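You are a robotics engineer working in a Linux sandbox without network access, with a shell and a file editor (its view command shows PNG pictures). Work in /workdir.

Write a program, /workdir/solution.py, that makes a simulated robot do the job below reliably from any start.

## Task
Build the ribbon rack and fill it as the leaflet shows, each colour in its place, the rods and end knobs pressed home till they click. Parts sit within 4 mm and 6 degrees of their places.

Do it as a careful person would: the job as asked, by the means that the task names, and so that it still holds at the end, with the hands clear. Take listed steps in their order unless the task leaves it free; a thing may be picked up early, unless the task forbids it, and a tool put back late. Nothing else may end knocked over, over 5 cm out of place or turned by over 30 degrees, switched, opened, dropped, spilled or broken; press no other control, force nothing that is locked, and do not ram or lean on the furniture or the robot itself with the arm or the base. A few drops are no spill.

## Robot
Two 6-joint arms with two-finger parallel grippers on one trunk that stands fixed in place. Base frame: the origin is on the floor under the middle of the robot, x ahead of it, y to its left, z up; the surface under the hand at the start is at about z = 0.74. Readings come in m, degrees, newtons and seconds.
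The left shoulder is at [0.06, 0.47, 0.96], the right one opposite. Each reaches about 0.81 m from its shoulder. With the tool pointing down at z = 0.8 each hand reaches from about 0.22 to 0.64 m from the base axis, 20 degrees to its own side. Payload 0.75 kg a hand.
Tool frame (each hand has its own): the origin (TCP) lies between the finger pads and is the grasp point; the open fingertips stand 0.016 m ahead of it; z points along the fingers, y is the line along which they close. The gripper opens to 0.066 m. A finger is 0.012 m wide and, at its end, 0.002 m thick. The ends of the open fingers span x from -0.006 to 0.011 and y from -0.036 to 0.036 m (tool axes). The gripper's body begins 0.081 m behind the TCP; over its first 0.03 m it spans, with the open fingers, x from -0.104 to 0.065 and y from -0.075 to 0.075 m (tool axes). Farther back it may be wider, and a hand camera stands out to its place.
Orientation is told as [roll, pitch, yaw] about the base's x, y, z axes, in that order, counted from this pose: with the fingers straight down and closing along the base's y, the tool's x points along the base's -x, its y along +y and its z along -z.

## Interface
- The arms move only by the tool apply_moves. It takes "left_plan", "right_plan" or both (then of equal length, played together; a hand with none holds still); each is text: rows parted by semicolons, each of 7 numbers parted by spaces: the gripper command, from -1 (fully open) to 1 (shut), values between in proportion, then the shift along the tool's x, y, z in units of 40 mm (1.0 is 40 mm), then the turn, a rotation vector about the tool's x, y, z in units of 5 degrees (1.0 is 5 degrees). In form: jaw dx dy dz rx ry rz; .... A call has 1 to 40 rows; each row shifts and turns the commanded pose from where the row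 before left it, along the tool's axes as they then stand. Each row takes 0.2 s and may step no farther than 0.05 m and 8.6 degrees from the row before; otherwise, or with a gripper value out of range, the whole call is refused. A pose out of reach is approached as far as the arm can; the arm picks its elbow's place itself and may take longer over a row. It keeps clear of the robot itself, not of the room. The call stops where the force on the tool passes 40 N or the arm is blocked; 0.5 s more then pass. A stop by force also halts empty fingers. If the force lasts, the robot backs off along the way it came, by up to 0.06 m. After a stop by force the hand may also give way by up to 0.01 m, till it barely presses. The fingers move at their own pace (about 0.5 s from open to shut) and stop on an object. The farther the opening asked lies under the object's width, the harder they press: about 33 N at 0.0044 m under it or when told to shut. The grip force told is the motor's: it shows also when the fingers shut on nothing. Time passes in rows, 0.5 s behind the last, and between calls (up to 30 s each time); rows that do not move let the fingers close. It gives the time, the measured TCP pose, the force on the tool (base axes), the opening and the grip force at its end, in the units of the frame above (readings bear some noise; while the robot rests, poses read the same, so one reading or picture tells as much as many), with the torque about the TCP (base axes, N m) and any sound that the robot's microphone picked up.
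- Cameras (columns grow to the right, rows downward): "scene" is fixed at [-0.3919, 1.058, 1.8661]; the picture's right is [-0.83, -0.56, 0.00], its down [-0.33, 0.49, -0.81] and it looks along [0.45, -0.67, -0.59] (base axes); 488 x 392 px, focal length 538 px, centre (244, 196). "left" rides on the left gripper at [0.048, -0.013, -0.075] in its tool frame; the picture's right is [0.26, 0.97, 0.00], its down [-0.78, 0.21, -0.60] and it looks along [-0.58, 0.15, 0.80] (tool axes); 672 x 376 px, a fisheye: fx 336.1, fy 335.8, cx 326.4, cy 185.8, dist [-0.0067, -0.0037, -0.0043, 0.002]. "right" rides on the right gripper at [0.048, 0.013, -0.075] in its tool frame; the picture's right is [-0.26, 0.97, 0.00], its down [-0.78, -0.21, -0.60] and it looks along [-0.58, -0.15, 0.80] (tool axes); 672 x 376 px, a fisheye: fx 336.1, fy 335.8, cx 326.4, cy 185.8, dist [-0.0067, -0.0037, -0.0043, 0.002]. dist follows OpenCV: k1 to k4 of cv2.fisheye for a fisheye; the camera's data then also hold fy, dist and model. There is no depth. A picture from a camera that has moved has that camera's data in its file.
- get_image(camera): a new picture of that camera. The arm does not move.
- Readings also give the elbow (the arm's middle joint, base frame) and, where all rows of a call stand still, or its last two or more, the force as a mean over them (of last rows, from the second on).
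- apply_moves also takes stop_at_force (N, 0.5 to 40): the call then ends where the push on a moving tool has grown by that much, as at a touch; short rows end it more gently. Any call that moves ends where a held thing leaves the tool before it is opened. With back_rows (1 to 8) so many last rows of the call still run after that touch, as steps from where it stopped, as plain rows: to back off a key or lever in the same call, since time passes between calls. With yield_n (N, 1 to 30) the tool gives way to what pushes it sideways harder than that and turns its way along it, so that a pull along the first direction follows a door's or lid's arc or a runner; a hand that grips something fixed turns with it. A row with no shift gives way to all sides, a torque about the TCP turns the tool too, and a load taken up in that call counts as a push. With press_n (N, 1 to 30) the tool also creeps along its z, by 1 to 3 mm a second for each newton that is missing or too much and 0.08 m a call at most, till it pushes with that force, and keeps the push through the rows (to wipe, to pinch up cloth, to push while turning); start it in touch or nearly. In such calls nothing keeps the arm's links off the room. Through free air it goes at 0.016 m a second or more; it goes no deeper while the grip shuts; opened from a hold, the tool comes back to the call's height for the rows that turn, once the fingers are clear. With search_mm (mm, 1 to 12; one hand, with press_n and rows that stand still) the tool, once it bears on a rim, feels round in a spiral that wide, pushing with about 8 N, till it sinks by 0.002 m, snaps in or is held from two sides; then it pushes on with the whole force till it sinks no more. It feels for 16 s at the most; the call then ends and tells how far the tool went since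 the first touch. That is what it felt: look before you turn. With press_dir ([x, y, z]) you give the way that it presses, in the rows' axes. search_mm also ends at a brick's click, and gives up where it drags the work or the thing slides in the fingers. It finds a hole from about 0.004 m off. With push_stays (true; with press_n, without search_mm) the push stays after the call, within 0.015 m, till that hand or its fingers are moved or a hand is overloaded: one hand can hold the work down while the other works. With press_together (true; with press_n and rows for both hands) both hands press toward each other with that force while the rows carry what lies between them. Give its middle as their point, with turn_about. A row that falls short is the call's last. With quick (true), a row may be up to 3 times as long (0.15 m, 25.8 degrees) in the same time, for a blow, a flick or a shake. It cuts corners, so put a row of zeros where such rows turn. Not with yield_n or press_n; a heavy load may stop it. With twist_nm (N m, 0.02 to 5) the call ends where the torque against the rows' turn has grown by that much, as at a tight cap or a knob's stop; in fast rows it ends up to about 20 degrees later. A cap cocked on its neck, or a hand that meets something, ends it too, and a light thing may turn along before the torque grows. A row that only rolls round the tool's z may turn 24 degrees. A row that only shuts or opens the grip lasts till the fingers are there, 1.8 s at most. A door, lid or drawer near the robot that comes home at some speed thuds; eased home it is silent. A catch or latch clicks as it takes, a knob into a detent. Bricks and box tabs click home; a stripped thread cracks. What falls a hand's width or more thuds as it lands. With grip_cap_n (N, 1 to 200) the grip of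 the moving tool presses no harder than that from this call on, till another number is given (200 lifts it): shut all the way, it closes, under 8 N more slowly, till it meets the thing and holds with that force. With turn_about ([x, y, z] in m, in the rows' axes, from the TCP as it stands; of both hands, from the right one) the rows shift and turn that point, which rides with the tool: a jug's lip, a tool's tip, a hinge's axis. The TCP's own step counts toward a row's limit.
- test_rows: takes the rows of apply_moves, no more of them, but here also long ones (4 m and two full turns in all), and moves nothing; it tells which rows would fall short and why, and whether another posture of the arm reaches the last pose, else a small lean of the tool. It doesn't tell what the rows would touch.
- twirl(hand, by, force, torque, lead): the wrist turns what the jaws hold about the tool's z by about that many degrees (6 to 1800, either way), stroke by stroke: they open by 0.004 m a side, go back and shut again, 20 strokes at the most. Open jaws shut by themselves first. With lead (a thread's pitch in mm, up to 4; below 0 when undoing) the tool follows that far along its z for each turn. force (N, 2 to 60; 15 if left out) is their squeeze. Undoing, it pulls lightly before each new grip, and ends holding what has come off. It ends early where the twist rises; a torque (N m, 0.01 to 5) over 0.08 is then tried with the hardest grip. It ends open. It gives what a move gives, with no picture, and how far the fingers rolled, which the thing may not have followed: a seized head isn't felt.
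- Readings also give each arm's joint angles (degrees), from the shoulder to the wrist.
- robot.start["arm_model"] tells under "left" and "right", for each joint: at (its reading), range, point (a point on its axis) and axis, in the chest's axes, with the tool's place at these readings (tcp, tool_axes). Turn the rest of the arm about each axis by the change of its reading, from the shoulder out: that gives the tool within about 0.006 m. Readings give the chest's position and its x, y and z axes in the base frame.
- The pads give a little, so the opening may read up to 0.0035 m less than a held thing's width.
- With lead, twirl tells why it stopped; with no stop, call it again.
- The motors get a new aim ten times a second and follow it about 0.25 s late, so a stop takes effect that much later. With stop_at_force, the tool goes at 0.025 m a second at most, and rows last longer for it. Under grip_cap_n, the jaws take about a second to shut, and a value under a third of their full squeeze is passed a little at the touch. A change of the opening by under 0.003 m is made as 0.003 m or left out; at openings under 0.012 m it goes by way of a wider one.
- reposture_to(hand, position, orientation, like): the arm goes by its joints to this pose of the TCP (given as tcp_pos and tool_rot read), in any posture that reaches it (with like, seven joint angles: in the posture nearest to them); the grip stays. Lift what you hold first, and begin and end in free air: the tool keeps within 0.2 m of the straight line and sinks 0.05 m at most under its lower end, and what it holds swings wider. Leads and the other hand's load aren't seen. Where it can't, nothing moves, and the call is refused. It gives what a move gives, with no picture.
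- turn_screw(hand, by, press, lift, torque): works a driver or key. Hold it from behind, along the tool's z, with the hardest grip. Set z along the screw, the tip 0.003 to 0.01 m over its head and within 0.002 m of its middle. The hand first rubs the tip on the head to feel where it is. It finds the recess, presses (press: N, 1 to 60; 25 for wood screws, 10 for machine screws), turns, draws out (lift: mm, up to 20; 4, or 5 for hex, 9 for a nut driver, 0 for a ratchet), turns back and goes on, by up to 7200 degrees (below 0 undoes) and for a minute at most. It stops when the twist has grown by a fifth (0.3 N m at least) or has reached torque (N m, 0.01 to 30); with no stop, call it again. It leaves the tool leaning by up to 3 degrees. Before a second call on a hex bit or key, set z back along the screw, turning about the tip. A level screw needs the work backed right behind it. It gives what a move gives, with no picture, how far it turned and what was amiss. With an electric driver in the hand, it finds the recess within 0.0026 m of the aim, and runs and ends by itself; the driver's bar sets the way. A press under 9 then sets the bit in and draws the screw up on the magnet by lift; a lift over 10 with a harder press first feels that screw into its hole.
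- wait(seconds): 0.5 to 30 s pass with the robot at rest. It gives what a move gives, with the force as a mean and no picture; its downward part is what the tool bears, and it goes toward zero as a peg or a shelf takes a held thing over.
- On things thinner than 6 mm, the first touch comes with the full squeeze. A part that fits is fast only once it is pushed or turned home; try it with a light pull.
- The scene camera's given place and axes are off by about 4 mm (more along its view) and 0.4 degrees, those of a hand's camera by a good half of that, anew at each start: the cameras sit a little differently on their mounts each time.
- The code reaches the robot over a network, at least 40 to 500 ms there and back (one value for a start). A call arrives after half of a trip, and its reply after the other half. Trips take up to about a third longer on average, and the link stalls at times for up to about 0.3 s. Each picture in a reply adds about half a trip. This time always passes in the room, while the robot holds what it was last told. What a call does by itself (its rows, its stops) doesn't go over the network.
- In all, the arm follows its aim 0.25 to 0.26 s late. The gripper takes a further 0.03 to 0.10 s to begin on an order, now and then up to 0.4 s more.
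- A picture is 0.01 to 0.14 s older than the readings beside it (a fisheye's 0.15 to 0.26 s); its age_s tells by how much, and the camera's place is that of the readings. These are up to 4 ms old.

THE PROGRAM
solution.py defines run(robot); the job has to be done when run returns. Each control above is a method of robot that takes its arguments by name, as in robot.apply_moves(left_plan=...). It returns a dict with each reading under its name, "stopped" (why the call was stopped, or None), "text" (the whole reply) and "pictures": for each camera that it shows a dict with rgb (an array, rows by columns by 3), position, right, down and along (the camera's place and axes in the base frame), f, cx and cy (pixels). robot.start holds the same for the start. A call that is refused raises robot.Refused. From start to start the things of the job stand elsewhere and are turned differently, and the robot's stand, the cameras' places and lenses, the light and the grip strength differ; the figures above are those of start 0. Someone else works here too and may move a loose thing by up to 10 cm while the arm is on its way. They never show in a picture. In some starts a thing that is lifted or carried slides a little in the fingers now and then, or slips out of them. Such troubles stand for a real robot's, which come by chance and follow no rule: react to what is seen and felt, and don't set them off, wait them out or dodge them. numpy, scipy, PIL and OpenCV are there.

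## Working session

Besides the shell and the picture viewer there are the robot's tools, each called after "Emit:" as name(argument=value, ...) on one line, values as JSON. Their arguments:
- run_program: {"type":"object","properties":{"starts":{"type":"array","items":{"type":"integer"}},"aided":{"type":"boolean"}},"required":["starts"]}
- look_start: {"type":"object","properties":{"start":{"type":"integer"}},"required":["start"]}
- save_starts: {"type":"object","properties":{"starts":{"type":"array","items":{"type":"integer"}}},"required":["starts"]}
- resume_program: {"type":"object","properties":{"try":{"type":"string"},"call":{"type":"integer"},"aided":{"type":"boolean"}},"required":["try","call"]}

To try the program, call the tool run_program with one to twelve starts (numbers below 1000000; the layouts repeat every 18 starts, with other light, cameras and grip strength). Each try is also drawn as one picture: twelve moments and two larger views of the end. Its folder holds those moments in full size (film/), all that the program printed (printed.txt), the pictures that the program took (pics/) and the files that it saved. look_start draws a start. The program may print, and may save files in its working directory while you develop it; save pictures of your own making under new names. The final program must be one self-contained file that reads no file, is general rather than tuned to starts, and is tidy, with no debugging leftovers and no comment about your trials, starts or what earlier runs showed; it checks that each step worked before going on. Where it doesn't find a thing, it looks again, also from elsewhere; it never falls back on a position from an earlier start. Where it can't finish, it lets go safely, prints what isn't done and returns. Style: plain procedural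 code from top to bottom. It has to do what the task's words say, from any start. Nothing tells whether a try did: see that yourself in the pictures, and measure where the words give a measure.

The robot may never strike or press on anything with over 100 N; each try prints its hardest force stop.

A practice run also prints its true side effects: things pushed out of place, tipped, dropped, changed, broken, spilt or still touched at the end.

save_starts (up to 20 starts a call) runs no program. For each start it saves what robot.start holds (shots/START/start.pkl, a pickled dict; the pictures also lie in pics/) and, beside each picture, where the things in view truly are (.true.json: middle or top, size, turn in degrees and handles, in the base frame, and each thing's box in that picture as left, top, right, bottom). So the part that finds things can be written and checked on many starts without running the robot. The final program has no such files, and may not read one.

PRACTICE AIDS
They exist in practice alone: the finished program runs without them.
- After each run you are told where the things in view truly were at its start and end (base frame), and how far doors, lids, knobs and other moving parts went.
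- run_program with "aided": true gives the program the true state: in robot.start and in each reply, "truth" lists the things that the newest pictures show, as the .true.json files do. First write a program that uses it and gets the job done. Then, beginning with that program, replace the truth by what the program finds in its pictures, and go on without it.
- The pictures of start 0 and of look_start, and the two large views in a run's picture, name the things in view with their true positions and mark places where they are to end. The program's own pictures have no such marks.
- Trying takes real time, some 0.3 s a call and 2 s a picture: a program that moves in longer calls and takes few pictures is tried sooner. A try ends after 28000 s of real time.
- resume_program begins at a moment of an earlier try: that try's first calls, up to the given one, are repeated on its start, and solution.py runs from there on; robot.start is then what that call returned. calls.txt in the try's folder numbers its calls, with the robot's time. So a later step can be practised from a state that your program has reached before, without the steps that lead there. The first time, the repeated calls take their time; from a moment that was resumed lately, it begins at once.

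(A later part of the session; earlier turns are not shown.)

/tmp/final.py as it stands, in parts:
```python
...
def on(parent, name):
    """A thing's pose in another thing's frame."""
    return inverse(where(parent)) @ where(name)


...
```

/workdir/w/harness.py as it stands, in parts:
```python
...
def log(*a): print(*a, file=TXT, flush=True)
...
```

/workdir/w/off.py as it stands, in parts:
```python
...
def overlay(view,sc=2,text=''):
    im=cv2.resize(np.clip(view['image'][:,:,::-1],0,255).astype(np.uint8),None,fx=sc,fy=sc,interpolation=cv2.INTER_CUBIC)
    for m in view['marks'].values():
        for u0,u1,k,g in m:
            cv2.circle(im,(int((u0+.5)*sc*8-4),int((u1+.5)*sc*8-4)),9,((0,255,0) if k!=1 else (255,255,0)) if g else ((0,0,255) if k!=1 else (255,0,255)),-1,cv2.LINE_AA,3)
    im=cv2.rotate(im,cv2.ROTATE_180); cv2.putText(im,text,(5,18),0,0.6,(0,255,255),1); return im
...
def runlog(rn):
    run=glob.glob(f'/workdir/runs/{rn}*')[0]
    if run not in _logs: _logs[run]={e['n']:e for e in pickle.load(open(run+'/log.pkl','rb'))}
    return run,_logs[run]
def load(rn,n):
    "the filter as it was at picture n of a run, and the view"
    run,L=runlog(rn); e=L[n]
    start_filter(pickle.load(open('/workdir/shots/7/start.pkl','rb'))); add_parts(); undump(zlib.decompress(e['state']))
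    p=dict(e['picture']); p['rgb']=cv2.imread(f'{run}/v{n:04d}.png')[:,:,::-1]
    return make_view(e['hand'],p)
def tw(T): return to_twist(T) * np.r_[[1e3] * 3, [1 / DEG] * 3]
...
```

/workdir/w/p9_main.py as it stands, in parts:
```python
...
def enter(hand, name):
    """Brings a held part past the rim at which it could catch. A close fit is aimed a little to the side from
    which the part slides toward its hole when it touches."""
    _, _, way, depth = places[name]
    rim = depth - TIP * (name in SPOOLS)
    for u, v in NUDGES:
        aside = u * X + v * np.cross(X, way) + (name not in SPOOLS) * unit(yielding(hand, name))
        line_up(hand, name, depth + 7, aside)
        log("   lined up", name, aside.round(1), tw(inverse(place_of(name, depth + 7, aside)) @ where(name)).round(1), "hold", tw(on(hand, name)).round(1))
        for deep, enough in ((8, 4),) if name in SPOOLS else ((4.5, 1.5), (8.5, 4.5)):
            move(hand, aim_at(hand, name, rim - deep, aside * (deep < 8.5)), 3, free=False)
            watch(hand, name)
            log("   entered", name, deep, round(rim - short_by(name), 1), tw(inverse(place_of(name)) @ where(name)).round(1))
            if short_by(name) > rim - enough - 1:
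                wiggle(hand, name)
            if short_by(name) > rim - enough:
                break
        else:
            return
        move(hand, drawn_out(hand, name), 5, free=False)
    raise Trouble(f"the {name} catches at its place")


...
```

```bash
cd /workdir/runs; for r in 060_* 061_* 063_*; do echo -n "$r L$((${r:9} % 18)): "; awk '/== based/,/== done upright/' $r/log.txt | grep -E "lined up|entered|wiggled|seated" | sed -e 's/ hold.*//' -e 's/upright//' -e 's/  */ /g' -e 's/lined up/LU/' -e 's/entered/E/' -e 's/wiggled/W/' -e 's/seated/S/' | head -7 | tr '\n' ';' | cut -c1-330; echo; done | grep -v '^$'; grep -n "SLOT\|TENON" ../w/p2_shapes.py
```

```text
060_start446 L14:  LU [-0.6 0.8 0. ] [-0.6 0.1 1.7 -0.1 0.2 -0.2]; E 4.5 2.3 [-0.5 0.3 20. 0. -0.1 -0.1]; W [-1.6 2. 0. ] [-0.5 0.5 15.8 0. -0.5 0. ]; E 8.5 9.5 [-0.3 0.2 12.8 0.2 -0.1 -0.1]; S [ 0.2 0.1 0.7 0.4 0.1 -0.1];
060_start447 L15:  LU [-0.6 0.8 0. ] [ 1.4 -2.1 2. -0.3 -0. 0.1]; E 4.5 5.2 [-0.3 0.4 17.1 -0.1 0.2 -0.1]; E 8.5 9.1 [ 0.1 -0. 13.2 0.3 -0.1 -0.2]; S [-0. 0.1 0.2 0.1 -0.1 -0.2];
060_start450 L0:  LU [-0.8 0.6 0. ] [-0.5 0.3 -2.3 -0. -0.1 0. ]; E 4.5 3.9 [-0.5 0.4 18.4 -0.1 -0.3 0. ]; E 8.5 9.6 [ 0.4 0.3 12.7 0. -0.1 -0.1]; S [ 0.2 0.5 0.1 0.1 -0.3 -0.1];
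060_start452 L2:  LU [-0.8 0.6 0. ] [-0.4 0.6 -0.6 0.2 0. 0. ]; E 4.5 4.8 [-0.5 0.5 17.5 -0. -0.3 -0. ]; E 8.5 8.7 [ 0. 0.1 13.6 0.3 0.1 -0.1]; S [ 0.1 0.2 0.3 0.5 -0.1 -0.1];
060_start453 L3:  LU [-0.8 0.6 0. ] [-0.3 -0.5 -0.1 0.2 0. 0. ]; E 4.5 3.4 [-0.4 0.4 18.9 -0. -0.2 -0.1]; E 8.5 7.4 [ 0.3 -0. 14.9 0.2 -0.1 -0.1]; S [-0.3 0.1 0.3 -0. -0.2 -0.1];
060_start454 L4:  LU [-0.8 0.6 0. ] [-0.4 0.6 -1.8 0.2 -0.1 0.1]; E 4.5 3.2 [-0.5 0.4 19.1 -0. -0.2 0.1]; E 8.5 6.6 [ 0.2 0. 15.7 0.4 -0.1 -0.1]; S [-0. 0.3 0.2 0.2 -0.3 -0.1];
060_start455 L5:  LU [-0.7 0.7 0. ] [ 0.2 -0.9 -0.1 -0.1 -0.1 0.1]; E 4.5 4.0 [-0.5 0.4 18.3 -0. 0. 0.1]; E 8.5 8.0 [-0.5 0.3 14.3 -0. 0.1 0.1]; S [ 0.1 0.2 0.3 0.3 -0.1 -0. ];
060_start456 L6:  LU [-0.8 0.6 0. ] [-0.2 -0.9 -1.1 -0.1 -0.3 0.1]; E 4.5 4.4 [-0.3 0.5 17.9 -0. 0.1 0. ]; E 8.5 8.9 [-0.3 0.4 13.4 0. 0.1 0.1]; S [ 0.2 0.3 0.5 0.2 -0. -0.1];
060_start458 L8:  LU [-0.8 0.6 0. ] [ 0.3 1.1 -0.2 0.1 -0. 0. ]; E 4.5 3.6 [-0.4 0.2 18.7 -0.2 -0.1 -0.1]; E 8.5 8.0 [ 0.3 0.1 14.3 -0. -0.1 -0.1]; S [ 0.3 0.1 1. 0.2 0.2 -0. ];
060_start459 L9:  LU [-0.8 0.6 0. ] [ 0.8 -0.4 0.5 -0. -0.1 0.3]; E 4.5 4.4 [-0.3 0.6 17.9 -0. -0.1 -0. ]; E 8.5 9.5 [ 0.2 0.4 12.8 0.1 -0.1 -0. ]; S [ 0.3 0.1 0.5 0.1 -0. -0.1];
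060_start460 L10:  LU [-0.8 0.6 0. ] [ 0.7 0. 0.2 -0.1 -0.2 0.1]; E 4.5 2.4 [ 0.2 0.4 19.9 -0.2 -0.5 0. ]; W [-1.8 1.4 0. ] [-0.4 0.4 14.3 -0.3 -1.1 -0. ]; E 8.5 10.6 [-0.3 0.4 11.7 0. -0.1 -0. ]; S [ 0.1 0.1 0.2 0.2 -0.2 -0.1];
060_start461 L11:  LU [-0.7 0.7 0. ] [-1. -0.1 -0.6 -0.1 0.1 0.3]; E 4.5 2.8 [-0.5 0.6 19.5 -0.2 -0.2 -0.1]; E 8.5 7.2 [-0. 0.5 15.1 -0.2 -0.2 -0. ]; S [ 0.1 0.5 0.3 0.1 -0.1 0. ];
061_start462 L12:  LU [-0.7 0.7 0. ] [-0.3 -1. -1. -0.1 -0.2 -0.1]; E 4.5 3.7 [-0.3 0.5 18.6 -0.2 -0.2 -0. ]; E 8.5 9.2 [ 0.3 0.2 13.1 0.2 -0. -0.1]; S [ 0.2 0. 0.5 0.3 -0.2 -0.1];
061_start463 L13:  LU [-0.8 0.6 0. ] [-1. -1. -0. -0.1 -0. -0.3]; E 4.5 3.3 [-0.6 0.6 19. -0.1 -0.2 -0.1]; E 8.5 7.9 [ 0. 0.2 14.4 0.1 -0.2 -0.1]; S [ 0.1 0.3 0.2 0.3 -0.2 -0.1];
061_start466 L16:  LU [-0.7 0.7 0. ] [ 1.1 -1. -0.7 -0.2 -0.1 -0.1]; E 4.5 4.1 [-0.4 0.3 18.2 -0.4 -0.2 0.1]; E 8.5 9.0 [-0.4 0.2 13.3 -0.1 -0.1 0.1]; S [-0.1 0.4 0.2 0. -0.2 -0.1];
061_start467 L17:  LU [-0.7 0.7 0. ] [-1.4 -2. 0.4 -0.1 0.4 -0.2]; E 4.5 4.3 [-0.5 0.4 18. -0.2 0.1 -0.1]; E 8.5 8.0 [ 0.2 0.3 14.3 0. 0. -0.1]; S [ 0.2 0.2 0.8 0. 0.1 -0.1];
061_start469 L1:  LU [-0.8 0.6 0. ] [-0.1 -0.4 1.1 -0. -0.4 -0. ]; E 4.5 1.3 [-1.5 1.1 21. -0.1 -0.2 0.1]; W [-1.8 1.3 0. ] [-1.3 0.2 20.6 -0.2 -0. 0. ]; E 8.5 6.5 [-0.4 0.3 15.8 0. 0. 0.1]; S [-0.5 0.3 0.2 0.2 -0.2 -0. ];
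061_start475 L7:  LU [-0.8 0.7 0. ] [-0.2 1. -0. 0. 0.2 0.1]; E 4.5 3.5 [ 0. 0.3 18.8 -0. -0.2 -0. ]; E 8.5 7.1 [ 0.1 0.1 15.2 -0.1 -0.2 -0.1]; S [ 0.1 0.2 0.3 0.2 -0.2 -0. ];
061_start480 L12:  LU [-0.8 0.6 0. ] [ 1.7 0.1 1.2 0.1 -0.2 0.5]; E 4.5 1.5 [ 0.6 0.7 20.8 0.6 -0.3 0.1]; W [-1.9 1.5 0. ] [-0.1 0.5 16.8 -0.1 -0.3 -0.1]; E 8.5 9.4 [ 0.1 0.4 12.9 0.2 0. -0.1]; S [ 0.1 0.3 0.2 0.9 -0.4 -0.2];
061_start481 L13:  LU [-0.8 0.6 0. ] [ 0.1 -0.3 -0.1 -0.2 -0.1 0.3]; E 4.5 5.1 [-0.4 0.6 17.2 -0.2 -0.3 -0.1]; E 8.5 8.2 [-0.6 0.6 14.1 -0.1 -0.2 -0. ]; S [ 0.1 0.7 -0. 0.2 -0.3 -0.1];
061_start484 L16:  LU [-0.7 0.7 0. ] [-1.1 -0.2 -0.7 0.1 0.2 0.1]; E 4.5 4.3 [-0.3 0.1 18. -0. 0.1 0. ]; E 8.5 7.0 [-0.3 0.1 15.3 -0.1 0.1 0. ]; S [ 0.2 0.1 0.4 0.1 -0.1 0. ];
061_start485 L17:  LU [-0.7 0.7 0. ] [ 1.2 -0.4 -1.7 -0.2 -0.1 0.1]; E 4.5 5.9 [-0.5 0.6 16.4 -0.2 -0.1 -0.2]; E 8.5 9.3 [-0.3 0.4 13. -0.1 -0.1 -0.2]; S [ 0.2 0.3 0.1 0.1 -0.3 -0.3];
061_start487 L1:  LU [-0.8 0.6 0. ] [-2.8 1.5 -1.9 0.1 0.3 0.2]; E 4.5 1.6 [-1.7 0.8 20.7 -0.1 -0.2 -0. ]; W [-1.8 1.3 0. ] [-1.1 0.3 17.4 -0.2 -0.8 -0.1]; E 8.5 7.9 [-0.7 0.2 14.4 0. -0.3 -0.2]; S [-0.7 0.4 0.2 -0.2 -0.3 -0.1];
061_start493 L7:  LU [-0.8 0.6 0. ] [-0.3 -0.2 -1.1 -0.1 0.2 0.4]; E 4.5 2.4 [-0.5 0.3 19.9 0. 0.1 0.2]; W [-1.7 1.4 0. ] [ 0.2 0.6 15.6 -0.2 -0.3 -0.1]; E 8.5 8.0 [-0.2 0.4 14.3 0.1 0.1 0. ]; S [ 0.3 0.3 0.6 0.3 0.1 -0.1];
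063_start498 L12:  LU [-0.7 0.7 0. ] [-1.3 0.6 -0.8 0.3 0.1 0. ]; E 4.5 4.2 [-0.7 0.6 18.1 0.1 -0.1 -0. ]; E 8.5 8.7 [ 0.1 0.4 13.6 0.2 -0.2 -0.1]; S [ 0.1 0.3 0.3 0.2 -0.2 -0.1];
063_start501 L15:  LU [-0.7 0.8 0. ] [-1.2 -0.7 -0.5 0.1 0.3 0.2]; E 4.5 6.1 [-0.1 0.6 16.2 -0.1 -0. -0.2]; E 8.5 9.2 [-0.1 0.2 13.1 0.1 0.1 -0. ]; S [-0. 0. 0.3 0.1 -0. -0.1];
063_start502 L16:  LU [-0.7 0.7 0. ] [-1.4 0.8 -1.3 0.3 0.2 -0.2]; E 4.5 5.5 [-0.5 0.3 16.8 0.1 0. -0. ]; E 8.5 9.8 [ 0.3 0.3 12.5 -0.1 -0. -0. ]; S [-0.1 0.1 0.4 0.1 -0.2 0.1];
063_start503 L17:  LU [-0.7 0.7 0. ] [-2.3 -0.2 0. 0.3 0.2 0.2]; E 4.5 1.9 [-2.5 0.7 20.4 -0.1 1.3 -0.1]; W [-1.4 1.3 0. ] [-4.9 0.4 18.6 -0.3 3.3 0.1]; E 8.5 5.7 [-3.8 0.3 16.6 -0.3 5.1 0.1]; S [-3.6 0.2 13.9 -0. 7.8 0.1]; W [-1.3 1.4 0. ] [-5.8 0.2 15.9 -0.2 6. -0.3]; LU [-0.8 0.7 0. ] [-1.7 0.2 -1.3 -0. 0.1 -0.3];
063_start504 L0:  LU [-0.8 0.6 0. ] [-0.7 -0.1 -1.5 0.2 0.1 -0.2]; E 4.5 3.9 [-0.3 0.6 18.4 -0. -0.2 -0.2]; E 8.5 9.4 [-0. 0.4 12.9 0.3 -0. -0.2]; S [ 0.2 0.4 0.2 0.3 -0.3 -0.2];
063_start506 L2:  LU [-0.8 0.5 0. ] [ 0. -1.6 0.6 -0.3 0.1 0.1]; E 4.5 2.9 [-0.5 0.4 19.4 -0.1 -0.1 0. ]; E 8.5 8.2 [ 0.1 0.3 14.1 0.2 -0. -0.1]; S [ 0.2 0.3 0.2 0.6 -0.3 -0.1];
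063_start507 L3:  LU [-0.8 0.5 0. ] [ 0.8 -1.5 1.2 -0.2 0.1 -0. ]; E 4.5 1.2 [ 1.1 -0.7 21.1 -0.2 -0.2 0. ]; W [-2. 1.3 0. ] [-0.4 0.6 16.4 -0.2 -0.3 -0. ]; E 8.5 8.0 [-0.4 0.3 14.3 -0.1 0.1 -0. ]; S [ 0.2 0.3 1. 0.4 0.2 -0. ];
063_start510 L6:  LU [-0.8 0.6 0. ] [ 1.3 0. -0.7 0.1 -0.3 0.1]; E 4.5 4.3 [-0.2 0.7 18. -0. 0. -0. ]; E 8.5 8.2 [-0.3 0.6 14.1 0.1 0.1 -0.1]; S [ 0.2 0.7 0.6 0.1 -0. -0. ];
063_start521 L17:  LU [-0.7 0.7 0. ] [-0. -0.4 1.1 -0.1 0.2 -0.1]; E 4.5 3.6 [-0.6 0.3 18.7 -0.1 -0.1 0. ]; E 8.5 8.8 [-0.2 0.2 13.5 0. -0.1 -0. ]; S [ 0.2 0.1 0.2 0.3 -0.3 -0.2];
063_start539 L17:  LU [-0.7 0.7 0. ] [-0.1 -0.3 -0.9 0. 0.1 0.2]; E 4.5 2.4 [-0. 0.3 19.9 -0.1 -0.1 0.2]; W [-1.4 1.3 0. ] [-0.5 0.5 17.2 -0.1 -0.3 -0. ]; E 8.5 6.4 [-0.3 0.4 15.9 -0. -0.2 -0. ]; S [-0. 0.3 0.3 0.2 -0.2 -0.2];
063_start557 L17:  LU [-0.7 0.7 0. ] [-0.5 0.4 -1.1 0. -0.1 -0.2]; E 4.5 4.9 [-0.5 0.6 17.4 -0.1 -0.1 -0.1]; E 8.5 7.5 [-0.5 0.4 14.8 -0.1 -0.1 -0.1]; S [ 0.2 0.2 0.4 0.1 -0.2 -0.1];
063_start575 L17:  LU [-0.7 0.7 0. ] [-1.2 -0.9 -1.4 -0.2 -0. 0.2]; E 4.5 2.2 [ 0.3 0. 20.1 -0.4 -0.2 -0. ]; W [-1.4 1.3 0. ] [ 0. 0.5 15.9 -0.2 -0.4 -0.2]; E 8.5 8.6 [ 0.1 0.5 13.7 -0.1 0.1 -0.2]; S [-0. 0.4 0.6 0. 0.1 -0.1];
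89:SLOT_X, SLOT_Y, SLOT_HALF = 15.4, 74.75, 9.1
93:UPRIGHT_HALF, TENON = 8.85, 22.3
113:    tenon = block((-59.8, 59.8), (-UPRIGHT_HALF, UPRIGHT_HALF), (-TENON, 0), (OUTLINE, None, OUTLINE))
```

```bash
cd /workdir/w; cat > t78.py <<'E'
import glob,re,numpy as np,collections
rows=collections.defaultdict(list)
for f in sorted(glob.glob('/workdir/runs/0[456]*/log.txt')):
    L=[l.rstrip() for l in open(f) if re.match(r'   (lined up|entered|wiggled|seated|push|placed)|TROUBLE',l)]
    for i,l in enumerate(L):
        m=re.match(r'   entered (\w+)( \d+)? (4\.5|8\.5|8) (\S+) \[(.*)\]',l)
        if not m: continue
        v=np.array(m.group(5).split(),float); kind=m.group(1)
        lat=np.hypot(v[0],v[1] if kind in('upright','bar') else v[2])
        nxt=' ; '.join(re.sub(r' +',' ',x.split('hold')[0])[:62] for x in L[i+1:i+4])
        rows[kind,m.group(3)].append((lat,f.split('/')[3],m.group(4),v,nxt))
for k,r in sorted(rows.items()):
    a=np.array([x[0] for x in r]); print(k,len(a),'pct',np.percentile(a,[50,90,99]).round(1),'>2:',(a>2).sum(),'>2.5:',(a>2.5).sum())
    if k[0]!='spool':
        for x in sorted(r,key=lambda x:-x[0])[:7]:
            if x[0]>1.9: print('    %.1f'%x[0],x[1],x[2],x[3],x[4])
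E
python3 t78.py | cut -c1-290
```

```text
('bar', '4.5') 97 pct [0.7 1.3 2.2] >2: 5 >2.5: 0
    2.4 058_start389 0.2 [-1.7 -1.7 11.8 -0.   0.1  0.3]  wiggled bar [-2.7 1.8 0. ] [-0.9 -1.6 7.5 -0. 0.4 0.3] ;  entered bar 8.5 10.4 [-0.1 -1. 1.6 -0.5 0.4 0.1] ;  seated bar [ 0. -2.1 0.7 0.4 0.1 0.1]
    2.2 041_start336 -0.2 [-1.   2.  12.2  0.2  0.2  0.5]  wiggled bar [-1.5 -2.4 0. ] [ 1.5 0.7 11.5 -0. 0. -0. ] ;  lined up bar [-0.5 -0.9 0. ] [ 0.7 2.7 -0.8 0.1 -0.2 0.3]  ;  entered bar 4.5 -0.2 [ 0.7 2.1 12.2 -0.1 -0.1 0.2]
    2.2 041_start336 -0.2 [ 0.7  2.1 12.2 -0.1 -0.1  0.2]  wiggled bar [-1.5 -2.4 0. ] [ 0.1 -0.2 7.1 -0.1 -0.2 0.1] ;  entered bar 8.5 9.6 [-0.2 0.3 2.4 -0.1 0.1 0.1] ;  seated bar [ 0.1 0.2 0.5 0. -0. 0.1]
    2.1 060_start456 -0.3 [-1.7  1.3 12.3  0.3  0.3 -0. ]  wiggled bar [-2.2 0.8 0. ] [-0.3 0.1 6.6 0.1 0. -0. ] ;  entered bar 8.5 10.3 [ 0.1 -0.4 1.7 0. -0. 0. ] ;  seated bar [ 0.2 -0.7 0.4 0.2 0. -0. ]
    2.1 063_start575 2.6 [-0.3 -2.1  9.4 -0.  -0.1 -0.1]  entered bar 8.5 2.9 [ 0.3 -1.9 9.1 0. -0.2 -0. ] ;  wiggled bar [-1.7 -3. 0. ] [-0.1 -2.8 5.3 -0.2 -0.2 -0.3] ;  seated bar [ 0.3 -2.3 -1.2 0. -0.2 0.1]
('bar', '8.5') 95 pct [0.4 1.2 2.1] >2: 2 >2.5: 1
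    2.6 041_start341 10.3 [ 0.8 -2.5  1.7 -1.1  0.2 -0.1]  seated bar [ 0.6 -3. -1.4 -0.1 0.1 -0.1] ;  placed bar 92/0.96 [ 0.5 -0.1 -0. -0.2 0.2 0. ] base [ 380.6 
    2.1 061_start485 10.7 [ 0.6 -2.   1.3 -0.8  0.2 -0.2]  seated bar [ 0.4 -2.1 -1.1 -0.1 0.3 -0.1] ;  placed bar 100/0.97 [ 0.3 -2.3 -0.7 0.6 0.6 -0.1] base [ 382.
    1.9 063_start575 2.9 [ 0.3 -1.9  9.1  0.  -0.2 -0. ]  wiggled bar [-1.7 -3. 0. ] [-0.1 -2.8 5.3 -0.2 -0.2 -0.3] ;  seated bar [ 0.3 -2.3 -1.2 0. -0.2 0.1] ;  placed bar 95/1.00 [ 0.4 0. -0. -0.2 0.2 0.1] base [ 373.2 -1
('knob', '4.5') 193 pct [0.8 1.6 3.3] >2: 9 >2.5: 6
    3.5 041_start341 -1.2 [  3.5 -10.2  -0.4   1.2  -0.3  -0.4]  wiggled knob 2 [-1.6 0. 2.1] [ 3.6 -10. -1.4 -0. -0.1 -0.5] ;  lined up knob 2 [-0.6 0. 0.8] [ 0.7 0.1 1.2 0.2 -0.1 -0.3]  ;  entered knob 2 4.5 3.6 [ 0.1 -5.4 0.2 0.6 -0. 0.1]
    3.5 041_start336 -1.4 [  3.5 -10.4  -0.   -0.9  -0.    0.3]  wiggled knob 1 [-0.8 0. 2.7] [ 0.5 -5.8 0.9 0. -0.1 -0.1] ;  entered knob 1 8.5 6.7 [ 0.5 -2.3 1.1 -1.2 0.1 0.2] ;  push 4 short [-0.2 -2.8 0.2 -0.8 0.3 0.3]
    3.3 052_start367 -1.5 [  2.3 -10.5   2.3  -1.3   0.2   0.3]  wiggled knob 1 [-1. 0. 2.4] [ 0.7 -6.4 0.9 -0.8 -0. 0.1] ;  entered knob 1 8.5 7.1 [ 0.5 -1.9 0.8 -1. -0. 0.6] ;  push 4 short [-0.2 -1.9 0.9 -0.2 0.1 0.4]
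    2.7 063_start539 -1.4 [  2.6 -10.4   0.7  -1.5   0.3   1. ]  wiggled knob 1 [0.1 0. 2.5] [ 0.6 -5.8 0.8 0.9 0.2 -0.2] ;  entered knob 1 8.5 6.9 [ 0.7 -2.1 0.8 -1.6 0.1 0.3] ;  push 4 short [ 0.5 -1.9 -0.9 -0.6 0.1 0.1]
    2.6 063_start506 -0.3 [ 2.5 -9.3 -0.7  2.2 -0.3 -0.7]  wiggled knob 3 [-2.7 0. 2.3] [ 2.8 -9.3 0.1 -0.2 -0.2 -0.8] ;  lined up knob 3 [-0.8 0. 0.6] [ 1.5 0.9 0.2 -0.2 -0.1 -0.2]  ;  entered knob 3 4.5 -0.2 [ 2.5 -9.2 -0.1 1.7 -0. -0.4]
    2.5 063_start506 -0.2 [ 2.5 -9.2 -0.1  1.7 -0.  -0.4]  wiggled knob 3 [-2.7 0. 2.2] [ 2.2 -9.3 0.1 -0.5 -0. -0.6] ;  lined up knob 3 [-2. 0. 0.6] [ 1.1 2.2 1.4 0. -0.2 -0.2]  ;  entered knob 3 4.5 5.0 [-0.5 -4. 0.6 -0.3 0.2 -0.1]
    2.1 041_start339 -0.6 [ 2.1 -9.6 -0.1 -0.7  0.2 -0.2]  wiggled knob 1 [-0.1 0. 2.4] [ 0.7 -5.9 0.8 0.1 0.2 -0. ] ;  entered knob 1 8.5 6.6 [ 1. -2.4 0.7 -0.9 0. 0.4] ;  push 4 short [ 0.1 -2.4 0.1 -0.3 0.1 0.3]
('knob', '8.5') 183 pct [0.7 1.3 1.6] >2: 0 >2.5: 0
('rod', '4.5') 182 pct [0.3 0.7 2.9] >2: 4 >2.5: 3
    3.4 061_start481 -1.0 [  3.4 -13.   -0.2   1.2  -0.5   0.5]  wiggled rod 1 [-1.9 0. 2.9] [ 0.3 -9. -0. 0.6 -0.2 0.6] ;  entered rod 1 8.5 10.5 [ 0.4 -1.5 -0.3 -0.8 -0.1 0.5] ;  push 4 short [ 0.5 -1. -0.7 -0. -0.2 0.5]
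    3.3 052_start370 -1.1 [  3.1 -13.1   1.1   1.7  -0.2   0.2]  wiggled rod 1 [-1.9 0. 3. ] [ -0.5 -12.5 0.7 1.4 0. 0.2] ;  lined up rod 1 [-0.5 0. 0.9] [ 0.4 0.7 0.9 -0.2 -0.1 -0.2]  ;  entered rod 1 4.5 -0.9 [ 0.4 -12.9 0.8 2.4 -0.2 0.5]
    2.8 063_start539 -0.8 [  2.7 -12.8   0.7   1.   -0.1  -0.1]  wiggled rod 2 [-2. 0. 2.9] [ 0.4 -8.6 0.2 -0.7 0.1 -0.2] ;  entered rod 2 8.5 8.3 [ 0.5 -3.7 -0. -0.4 -0.1 0.2] ;  push 4 short [-0.4 -0.6 -0.6 0. 0.1 0.1]
    2.1 061_start487 -0.9 [  2.  -12.9   0.6   0.5  -0.1  -0. ]  wiggled rod 3 [-3. 0. 1.7] [ 0.1 -7.5 0. -0.5 -0.2 -0.1] ;  entered rod 3 8.5 5.9 [-0. -6.1 -0.2 0.3 -0.1 -0.3] ;  push 4 short [ 1.6 -3. -0.6 0. -0.2 -0.1]
('rod', '8.5') 181 pct [0.4 0.7 0.9] >2: 0 >2.5: 0
('spool', '8') 733 pct [1.  1.9 2.6] >2: 59 >2.5: 11
('upright', '4.5') 67 pct [0.7 0.9 2.6] >2: 2 >2.5: 2
    2.7 063_start503 1.1 [-2.5  0.9 21.2 -0.   0.6 -0.1]  wiggled upright [-1.4 1.3 0. ] [-5. 0.3 19.8 -0.2 1.9 0.1] ;  entered upright 8.5 2.6 [-4.1 0. 19.7 0.4 2.1 0.2] ;  wiggled upright [-1.4 1.3 0. ] [-6.4 0.7 17.8 -0.6 4.1 -0.1]
    2.6 063_start503 1.9 [-2.5  0.7 20.4 -0.1  1.3 -0.1]  wiggled upright [-1.4 1.3 0. ] [-4.9 0.4 18.6 -0.3 3.3 0.1] ;  entered upright 8.5 5.7 [-3.8 0.3 16.6 -0.3 5.1 0.1] ;  seated upright [-3.6 0.2 13.9 -0. 7.8 0.1]
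('upright', '8.5') 67 pct [0.5 0.8 3.9] >2: 2 >2.5: 2
    4.1 063_start503 2.6 [-4.1  0.  19.7  0.4  2.1  0.2]  wiggled upright [-1.4 1.3 0. ] [-6.4 0.7 17.8 -0.6 4.1 -0.1] ;  lined up upright [-0.7 0.7 0. ] [-0.1 2.4 -0.8 0.2 -0.1 0.2]  ;  entered upright 4.5 2.9 [-0.4 0.8 19.4 -0.1 -0.6 -0.1]
    3.8 063_start503 5.7 [-3.8  0.3 16.6 -0.3  5.1  0.1]  seated upright [-3.6 0.2 13.9 -0. 7.8 0.1] ;  wiggled upright [-1.3 1.4 0. ] [-5.8 0.2 15.9 -0.2 6. -0.3] ; TROUBLE upright the upright stops short of its place
```

```bash
cd /workdir/runs; grep -B9 -A22 "TROUBLE" 063_start557/log.txt | cut -c1-200; echo ------; grep -B4 -A14 "TROUBLE" 063_start507/log.txt | cut -c1-200
```

```text
  #472 l t1027 n1 at [336. -37. 819.] err [ 0.6 -0.1  0.1 -0.1 -0.4 -0.1] F [3.9, 12.8, -1.0] gap 0.0 g 25.6
  #472 r t1027 n1 at [ 322. -181.  819.] err [ 1.2 -1.6  0.6 -0.1  0.  -0. ] F [-5.7, -17.8, 5.7] gap 24.8 g 33.3
   push 8 short [ 1.3 -1.5  0.6 -0.1 -0.  -0. ]
  #473 l t1028 n1 at [335. -35. 818.] err [-1.   0.2 -0.7  0.   0.1  0.1] F [4.7, -4.4, -3.2] gap 0.0 g 24.9
  #473 r t1028 n1 at [ 322. -181.  819.] err [-0.2 -0.  -0.  -0.   0.   0. ] F [0.6, -0.3, 2.0] gap 24.8 g 32.8
  #474 r t1030 n0 at [ 321. -181.  819.] err  F [-0.6, -0.2, -0.4] gap 35.7 g 0.1
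  #475 r t1032 n4 at [ 327. -202.  864.] err [-0.6  0.6 -0.5 -0.1  0.3  0.1] F [-0.6, 0.4, -3.8] gap 35.7 g 0.1
  #476 r see base:97/1.00 bar:9/0.86 up:56/0.89 knob1:42/0.57 s2:33/0.88 s3:18/1.00 s4:23/0.96 s5:24/0.92 s6:23/0.74 s8:57/1.00 s9:33/1.00 s10:17/1.00 s11:29/0.90
   placed knob 1 42/0.57 [0. 0. 0. 0. 0. 0.] base [ 379.9 -137.4  768.     0.    -0.2   -5.5]
TROUBLE knob 1 the knob 1 is not seen in its place
  #477 l t1038 n16 at [ 299.  360. 1031.] err [-0.6 -0.3  0.8 -0.3 -0.1  0. ] F [3.6, -2.6, 1.1] gap 0.0 g 25.9
  #478 r t1042 n9 at [ 300. -360. 1030.] err [ 0.4 -0.5  0.4  0.1 -0.4  0.2] F [2.9, 3.0, 1.4] gap 35.7 g 0.0
  #479 r t1045 n4 at [ 269. -254. 1013.] err [-0.4 -1.1  1.2 -0.2 -0.   0. ] F [-2.8, -4.5, -1.7] gap 65.7 g 0.0
  #480 r see mat:18/1.00 tray:66/1.00 base:96/0.72 up:43/0.98 rod2:5/0.85 rod3:5/0.80 knob1:24/0.96 s1:5/0.80 s2:17/0.94 s3:17/0.88 s4:18/0.89 s5:17/0.82 s6:10/0.80 s7:17/0.76 s8:24/0.83 s9:18/0.94 s1
  #481 r t1047 n2 at [ 268. -206.  972.] err [ 0.1 -0.4  1.4  0.1  0.   0.1] F [-1.7, -3.9, -0.8] gap 65.7 g 0.1
  #482 r see mat:8/1.00 tray:70/1.00 base:97/0.82 bar:7/1.00 up:54/1.00 rod2:5/0.74 rod3:9/0.69 knob1:25/1.00 s1:5/1.00 s2:19/0.95 s3:20/0.95 s4:19/1.00 s5:19/1.00 s6:5/0.60 s7:19/0.89 s8:26/1.00 s9:1
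== done knob 1 call 482
step left knob 2 merit 0.65 G [  2.   0.  14.   0. 180.   0.] q [52. 39. 88. -0. 53. 50.]
  #483 l t1056 n9 at [351.  96. 838.] err [-1.2  0.1  0.3 -0.1 -0.  -0.2] F [-3.5, 4.9, 1.4] gap 31.9 g 0.1
  #484 l see mat:101/1.00 base:40/0.97 bar:7/1.00 up:5/1.00 knob2:45/0.89 knob3:42/0.69
  #485 l t1059 n3 at [351.  96. 796.] err [-0.8  0.1 -0.9  0.   0.2 -0. ] F [-0.1, -0.6, 2.3] gap 31.9 g 0.0
  #486 l see mat:97/0.99 base:41/1.00 bar:28/0.96 knob2:47/0.81 knob3:44/0.68
  #487 l t1062 n3 at [351.  96. 773.] err [-0.7  0.2 -0.1  0.   0.2  0. ] F [1.2, -0.6, 2.2] gap 31.9 g 0.0
  #488 l t1064 n0 at [351.  96. 773.] err  F [1.5, -0.2, 8.5] gap 19.2 g 33.0
  #489 l t1066 n4 at [351.  97. 811.] err [-0.   0.9 -1.7  0.4  0.1  0.3] F [-1.0, 1.7, -3.4] gap 19.2 g 33.3
step right knob 2 merit 0.62 G [ -1. -12.  -8. -54. -41. -75.] q [ 39.  23. 100.  97.  49.  71.]
  #490 r t1071 n20 at [ 391.  -77. 1011.] err [ 0.8  0.1  0.5  0.3 -0.1 -0.3] F [-2.6, -2.9, 0.5] gap 42.8 g 0.0
  #491 l t1074 n6 at [ 392.    9. 1000.] err [ 0.3 -1.   0.1 -0.   0.1  0.2] F [-0.4, -1.1, -2.3] gap 19.2 g 32.5
  #492 l see mat:57/0.88 tray:38/1.00 base:85/0.96 bar:34/0.94 up:52/0.96 knob2:24/0.93 knob3:24/0.92 s1:11/1.00 s3:20/1.00 s4:17/1.00 s5:21/1.00 s10:13/1.00 s12:16/1.00
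  #493 r see mat:79/1.00 base:21/1.00 bar:53/0.96 up:46/0.98 knob2:27/1.00 knob3:20/1.00 s3:14/1.00 s4:18/1.00 s5:18/1.00 s6:17/0.94 s11:15/0.87
  #494 r t1077 n2 at [389. -38. 999.] err [-1.  -0.2 -1.  -0.2  0.1 -0.1] F [-3.6, -3.8, 1.0] gap 42.8 g 0.0
  #495 r see mat:73/1.00 base:67/0.87 bar:53/1.00 up:52/1.00 rod2:6/1.00 knob2:27/0.96 knob3:20/1.00 s3:18/1.00
------
  #486 r t805 n0 at [316. -71. 820.] err  F [0.2, 1.1, -0.5] gap 35.6 g 0.1
  #487 r t806 n4 at [318. -91. 864.] err [ 0.4  0.1 -1.4  0.1  0.2  0.1] F [4.6, 4.9, -2.8] gap 35.6 g 0.0
  #488 r see base:98/1.00 up:45/0.96 knob1:42/0.60 s2:28/0.93 s3:19/1.00 s4:22/1.00 s5:26/1.00 s6:20/0.85 s8:50/0.98 s9:29/1.00 s10:18/1.00 s11:24/0.92
   placed knob 1 42/0.60 [0. 0. 0. 0. 0. 0.] base [382.  -42.7 768.1   0.   -0.1 -17. ]
TROUBLE knob 1 the knob 1 is not seen in its place
  #489 l t812 n15 at [ 301.  361. 1029.] err [ 0.8  0.7 -0.6  0.   0.   0.1] F [3.5, -3.2, 0.5] gap 0.0 g 25.5
  #490 r t814 n9 at [ 300. -361. 1028.] err [ 0.4 -1.  -1.6 -0.1 -0.1 -0.2] F [4.2, 2.1, 2.2] gap 35.6 g 0.0
  #491 r t816 n5 at [ 286. -170. 1012.] err [ 0.1  0.1 -0.1  0.1 -0.1 -0.1] F [-3.0, -5.5, -1.7] gap 65.7 g 0.1
  #492 r see mat:20/0.90 tray:68/1.00 base:89/0.99 up:45/0.97 rod2:4/0.81 rod3:6/0.67 knob1:20/1.00 knob2:13/1.00 s1:16/0.88 s2:11/0.73 s3:18/0.83 s4:19/0.89 s5:18/0.78 s6:12/0.92 s7:18/0.61 s8:23/0.9
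  #493 r t819 n4 at [263. -94. 971.] err [ 1.4  0.6 -0.1 -0.  -0.1  0.2] F [-2.2, -6.4, -0.9] gap 65.7 g 0.1
  #494 r see mat:10/1.00 tray:87/1.00 base:91/0.84 up:50/0.98 rod2:6/0.94 rod3:12/0.43 knob1:27/0.96 s1:17/0.94 s2:9/1.00 s3:18/0.89 s4:19/1.00 s5:18/0.94 s6:3/0.67 s7:18/0.78 s8:33/0.88 s9:19/1.00 s1
== done knob 1 call 494
step left knob 2 merit 0.65 G [  2.   0.  14.   0. 180.   0.] q [37. 34. 99.  0. 47. 36.]
  #495 l t826 n7 at [406. 204. 840.] err [-1.1 -0.   1.2 -0.1  0.1 -0.1] F [-4.2, 3.6, 1.0] gap 32.0 g 0.1
  #496 l see mat:101/0.99 base:59/0.95 bar:14/0.57 knob2:44/0.77 knob3:36/0.67
  #497 l t827 n3 at [406. 203. 799.] err [-0.9 -0.6  1.2  0.3 -0.1  0.1] F [1.5, -0.9, 2.6] gap 32.0 g 0.1
  #498 l see mat:99/0.99 base:24/1.00 bar:32/0.78 knob2:47/0.68 knob3:48/0.58
  #499 l t829 n3 at [406. 204. 774.] err [-0.6  0.   1.  -0.   0.2 -0.3] F [0.9, -1.3, 2.2] gap 32.0 g 0.1
  #500 l t831 n0 at [406. 204. 774.] err  F [1.2, -0.9, 6.3] gap 19.1 g 32.8
```

```bash
cd /workdir/runs; awk '/== done knob 2/,/== held knob 3/' 063_start498/log.txt | cut -c1-180
```

```text
== done knob 2 call 538
step left knob 3 merit 0.6 G [ -2.   0.  14. 180.  -0.   0.] q [  39.   30.  107.    0.   43. -140.]
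  #539 l t976 n15 at [374. 214. 837.] err [-0.7  0.7 -1.6  0.2  0.2 -0. ] F [3.2, -2.9, -2.7] gap 31.9 g 0.1
  #540 l see mat:75/1.00 base:90/0.86 bar:29/1.00 up:12/1.00 knob3:45/0.76
  #541 l t977 n2 at [375. 214. 798.] err [ 0.4  0.4  0.9  0.  -0.2  0.1] F [1.1, -1.2, 1.6] gap 31.9 g 0.0
  #542 l see mat:64/1.00 base:72/0.93 bar:45/0.99 knob3:48/0.81
  #543 l t979 n3 at [375. 214. 775.] err [ 0.2  0.7  1.   0.  -0.2 -0.1] F [0.8, -1.2, 2.8] gap 31.9 g 0.0
  #544 l t981 n0 at [375. 215. 774.] err  F [-1.2, 1.8, 5.4] gap 19.2 g 28.7
  #545 l t983 n4 at [374. 214. 813.] err [-0.1 -0.3 -0.9  0.   0.2 -0.2] F [-0.3, 1.1, -3.8] gap 19.2 g 29.8
step right knob 3 merit 0.79 G [ 11.  -3.  -4.  41. -69. -89.] q [45. 24. 77. 33. 54. 39.]
  #546 r t987 n13 at [ 391.  -49. 1051.] err [ 0.2 -0.   1.4  0.1  0.  -0. ] F [6.4, 4.0, 1.4] gap 42.6 g 0.1
  #548 l t997 n41 at [390.  14. 993.] err [ 0.8 -0.2  0.8 -0.1 -0.3 -0.2] F [-4.6, 4.0, 1.2] gap 19.1 g 29.7
  #549 l see tray:83/1.00 base:64/1.00 up:38/0.92 knob1:9/0.89 knob3:27/0.85 s1:14/0.86 s2:13/0.92 s6:14/1.00 s7:6/1.00 s8:14/0.71 s9:12/0.67 s11:12/0.92 s12:24/1.00
  #550 r see mat:9/1.00 tray:31/1.00 base:69/1.00 up:53/0.98 rod1:4/0.53 rod2:5/0.63 rod3:6/0.50 knob1:24/0.92 knob2:24/1.00 knob3:35/1.00 s1:17/1.00 s2:17/1.00 s3:19/1.00 s4:17/1.
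  #551 r t999 n3 at [ 391.  -24. 1019.] err [-0.8 -0.1  1.1  0.2 -0.1 -0.1] F [-4.1, -4.0, 0.3] gap 42.6 g 0.1
  #552 r see f1:75/0.76 tray:18/1.00 base:97/1.00 up:51/1.00 rod1:7/0.74 rod2:6/0.78 rod3:7/0.86 knob1:24/1.00 knob2:28/1.00 knob3:39/0.94 s1:16/1.00 s2:17/0.88 s3:19/1.00 s4:14/1.
  #553 r t1002 n3 at [ 395.  -12. 1003.] err [ 2.3 -3.1  3.8  0.3 -0.4 -0.2] F [-3.8, -10.0, 1.8] gap 42.1 g 0.1
  #554 r t1003 n0 at [ 398.  -14. 1004.] err  F [-4.8, -11.2, 1.9] gap 0.0 g 23.4
  #555 r t1005 n0 at [ 395.  -11. 1002.] err  F [-2.5, -6.9, 1.6] gap 42.8 g 0.0
  #556 r t1006 n4 at [ 390.  -39. 1038.] err [-3.5  3.8 -1.8  0.2  0.2  0.3] F [5.0, 5.3, 0.1] gap 42.8 g 0.1
TROUBLE knob 3 the knob 3 is not between the fingers
  #557 l t1012 n20 at [ 300.  359. 1031.] err [ 0.4 -0.7  0.9 -0.1 -0.1 -0.1] F [4.2, -3.3, 0.8] gap 19.1 g 29.4
  #558 r t1015 n9 at [ 298. -358. 1029.] err [-2.2  2.3 -1.2 -0.1  0.2  0.2] F [4.2, 1.8, 1.8] gap 42.8 g 0.1
  #559 r t1017 n6 at [ 292. -157. 1011.] err [-2.2  0.6 -1.2  0.2  0.2  0.1] F [-3.1, -4.0, -1.2] gap 65.8 g 0.1
  #560 r see mat:23/0.91 tray:96/1.00 base:93/0.98 up:43/0.98 rod3:5/0.60 knob1:23/0.96 knob2:20/0.95 s1:17/1.00 s2:13/1.00 s3:17/0.88 s4:19/0.84 s5:17/0.88 s6:10/0.80 s7:17/0.88 s
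  #561 r t1019 n5 at [268. -80. 969.] err [-1.4  0.9 -1.5 -0.2  0.1  0.7] F [-2.0, -4.7, -0.4] gap 65.8 g 0.0
  #562 r see mat:7/1.00 tray:89/1.00 base:114/0.96 bar:13/0.77 up:55/0.98 rod3:12/0.49 knob1:25/1.00 knob2:26/0.96 s1:17/1.00 s2:18/0.94 s3:19/0.95 s4:18/1.00 s5:19/1.00 s6:4/0.75 
step left knob 3 merit 1 G [ -2.   0.  15. 180.  -0.   1.] q [ 25. -24. 120.  -1.  74.   5.]
step right knob 3 merit 0.79 G [ 11.  -3.  -4.  41. -69. -89.] q [45. 24. 77. 33. 54. 39.]
  #563 r t1023 n7 at [ 389.  -48. 1049.] err [-2.3  1.3 -0.9  0.  -0.   0.2] F [-4.9, -4.1, -1.4] gap 42.8 g 0.0
  #564 l t1028 n20 at [389.  15. 993.] err [ 0.   0.2 -0.5 -0.1 -0.  -0.2] F [-5.2, 4.2, 1.2] gap 19.1 g 29.7
  #565 l see tray:82/1.00 base:65/0.98 up:37/1.00 knob1:8/1.00 knob3:25/0.92 s1:16/0.88 s2:12/0.92 s6:13/1.00 s7:8/1.00 s8:13/0.85 s9:12/0.42 s11:12/0.92 s12:24/1.00
  #566 r see mat:9/0.89 tray:30/1.00 base:69/1.00 up:54/0.98 rod1:4/0.68 rod2:5/0.63 rod3:6/0.50 knob1:24/0.92 knob2:24/1.00 knob3:33/0.94 s1:17/1.00 s2:17/1.00 s3:19/0.95 s4:17/1.
  #567 r t1031 n3 at [ 391.  -20. 1018.] err [-0.7  1.9 -0.2  0.1 -0.1  0.1] F [-3.6, -3.0, -0.4] gap 42.8 g 0.0
  #568 r see f1:75/0.77 tray:17/1.00 base:101/0.99 up:51/1.00 rod1:6/0.94 rod2:7/0.70 rod3:7/0.86 knob1:24/1.00 knob2:28/1.00 knob3:39/0.98 s1:16/1.00 s2:17/0.88 s3:18/1.00 s4:14/1
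  #569 r t1033 n3 at [ 394.   -9. 1005.] err [ 2.5 -2.1  4.4  0.2 -0.3 -0. ] F [-2.9, -7.5, 2.5] gap 42.4 g 0.1
  #570 r t1034 n0 at [ 399.  -12. 1003.] err  F [-1.2, -11.1, 2.3] gap 0.0 g 22.4
  #571 r t1036 n0 at [ 394.   -5. 1004.] err  F [1.9, -2.7, 5.2] gap 42.6 g 0.0
  #572 r t1038 n4 at [ 389.  -33. 1040.] err [-3.9  5.  -2.2  0.3  0.7  0.1] F [4.5, 6.1, -0.2] gap 42.8 g 0.1
TROUBLE knob 3 the knob 3 is not between the fingers
  #573 l t1043 n20 at [ 300.  360. 1031.] err [-0.1 -0.3  1.  -0.1 -0.2 -0.1] F [3.5, -2.1, 1.1] gap 19.1 g 29.8
  #574 r t1046 n9 at [ 299. -357. 1030.] err [-0.8  2.5 -0.2  0.   0.4 -0.5] F [4.6, 1.8, 1.4] gap 42.8 g 0.0
  #575 r t1048 n6 at [ 292. -157. 1010.] err [-2.4 -0.1 -1.9 -0.1  0.1 -0. ] F [-2.9, -3.6, -1.4] gap 65.8 g 0.1
  #576 r see mat:23/0.91 tray:96/1.00 base:94/0.94 up:43/0.93 rod3:5/0.80 knob1:23/0.96 knob2:20/0.90 s1:17/1.00 s2:12/0.92 s3:17/0.88 s4:19/0.89 s5:17/0.88 s6:10/0.80 s7:17/0.82 s
  #577 r t1051 n5 at [269. -82. 971.] err [-0.5 -1.   0.1  0.  -0.2  0.4] F [-3.0, -4.4, -0.5] gap 65.8 g 0.0
  #578 r see mat:7/1.00 tray:89/1.00 base:115/1.00 bar:16/0.88 up:53/0.98 rod3:11/0.47 knob1:25/1.00 knob2:26/0.96 s1:17/1.00 s2:18/0.94 s3:19/0.95 s4:18/1.00 s5:19/1.00 s6:4/0.50 
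  #579 r t1053 n4 at [ 311. -135.  971.] err [ 0.  -0.4 -0.2 -0.   0.1  0.1] F [5.0, 6.1, 0.5] gap 65.8 g 0.1
  #580 r see try base 1 [390. -29. 768.   0.  -0.  -4.] all 105/0.96 mat:21/0.95 base:105/0.96 up:62/0.94 rod3:9/0.56 knob1:30/0.97 knob2:31/0.94 s1:19/0.95 s2:11/1.00 s3:21/0.90 s
  #581 l t1056 n7 at [ 338.  123. 1012.] err [-1.   0.7 -0.3  0.   0.   0.3] F [-3.1, 5.8, -2.2] gap 19.1 g 30.0
  #582 l see try base 1 [390. -29. 768.   0.  -0.  -4.] all 108/1.00 mat:22/1.00 tray:41/1.00 base:108/1.00 up:48/1.00 knob3:25/0.88 s2:4/0.75 s4:12/1.00 s5:9/1.00 s6:10/1.00 s10:9
step left knob 3 merit 1 G [  1.  -0.  15. 179.   0.   1.] q [ 50.  12.  84.   3.  76. -22.]
step right knob 3 merit 0.79 G [-11.  -3.  -4. -65.  39. -65.] q [  53.   18.   86.    7.   38. -107.]
  #583 r t1062 n15 at [ 364.  -42. 1050.] err [-0.3 -0.4 -0.4  0.  -0.  -0. ] F [-3.0, -5.1, -0.9] gap 42.8 g 0.0
  #584 l t1066 n14 at [398.  12. 995.] err [ 0.6 -0.3  0.6 -0.1 -0.   0.1] F [1.4, -1.7, 1.3] gap 19.1 g 29.8
  #585 l see knob3:25/0.76
  #586 r see mat:41/1.00 base:61/1.00 bar:34/0.82 up:38/1.00 rod1:2/0.00 knob1:26/0.92 knob3:34/0.94 s2:17/1.00 s3:14/1.00 s4:9/1.00 s5:13/1.00 s6:17/1.00 s8:27/1.00 s9:17/1.00 s10
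  #587 r t1069 n3 at [ 378.  -17. 1018.] err [-0.9  0.6  0.7 -0.1 -0.2  0. ] F [-2.1, -5.6, -0.9] gap 42.8 g 0.1
  #588 r see mat:41/1.00 base:19/1.00 bar:36/0.72 up:32/1.00 rod1:3/0.00 knob1:30/1.00 knob3:41/0.93 s2:18/0.94 s3:15/0.80 s4:11/1.00 s5:13/0.92 s6:12/0.92 s8:29/1.00 s9:19/1.00 s1
  #589 r t1071 n3 at [385.  -4. 997.] err [-0.5 -0.1 -0.6 -0.1  0.1  0.3] F [-2.6, -4.4, -0.4] gap 42.8 g 0.1
  #590 r t1073 n0 at [387.  -4. 997.] err  F [-4.5, -5.8, 0.1] gap 24.9 g 30.6
  #591 l t1074 n0 at [399.  14. 992.] err  F [-5.2, 3.7, 0.6] gap 30.1 g 0.1
  #592 l t1076 n4 at [ 421.   54. 1009.] err [-0.6 -0.7 -0.3 -0.1  0.  -0.2] F [-1.3, 0.5, -3.0] gap 30.1 g 0.2
== held knob 3 call 592
```

```bash
cd /workdir/w; cat > t79.py <<'E'
from off import *
run,L=runlog('063_start498'); ims=[]
for n in (549,550,552,588):
    v=load('063_start498',n); v['marks']=L[n]['marks']; im=overlay(v,2,str(n)); ims.append(im[150:752,300:1100])
cv2.imwrite('/tmp/m.png',np.vstack([np.hstack(ims[:2]),np.hstack(ims[2:])]))
for n in (552,560,568,576,588):
    load('063_start498',n); print(n,tw(on('left','knob 3')).round(1),tw(on('knob 3','right')).round(1) if n in(552,568,588) else '')
E
python3 t79.py; grep -n -A6 "^def knob_shape" p2_shapes.py
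```

```text
552 [   2.3    0.    15.5 -180.     0.1   -0.8] [ 31.4 -12.7 -11.1  41.2 -69.1 -88.9]
560 [   1.6   -0.    15.3 -179.9    0.1   -0.8] 
568 [   1.6   -0.1   15.  -179.9   -0.1   -1.1] [ 30.  -12.   -9.3  41.4 -69.1 -88.9]
576 [   1.2   -0.2   14.6 -179.5   -0.2   -1.1] 
588 [   0.2   -0.5   14.4 -179.2   -0.7   -1. ] [-33.8  -9.8 -11.2 -65.3  39.3 -65.6]
125:def knob_shape():
126-    return shape("walnut", [drum((0, 0, 0), Y, -KNOB_HALF, KNOB_HALF, KNOB_RADIUS, (OUTLINE, OUTLINE))],
127-                 [round_edge([0, KNOB_HALF, 0], Y, 4.15, HOLLOW)], 2.1)
128-
129-
130-def spool_shape(colour):
131-    half = SPOOL_WIDTH / 2
```

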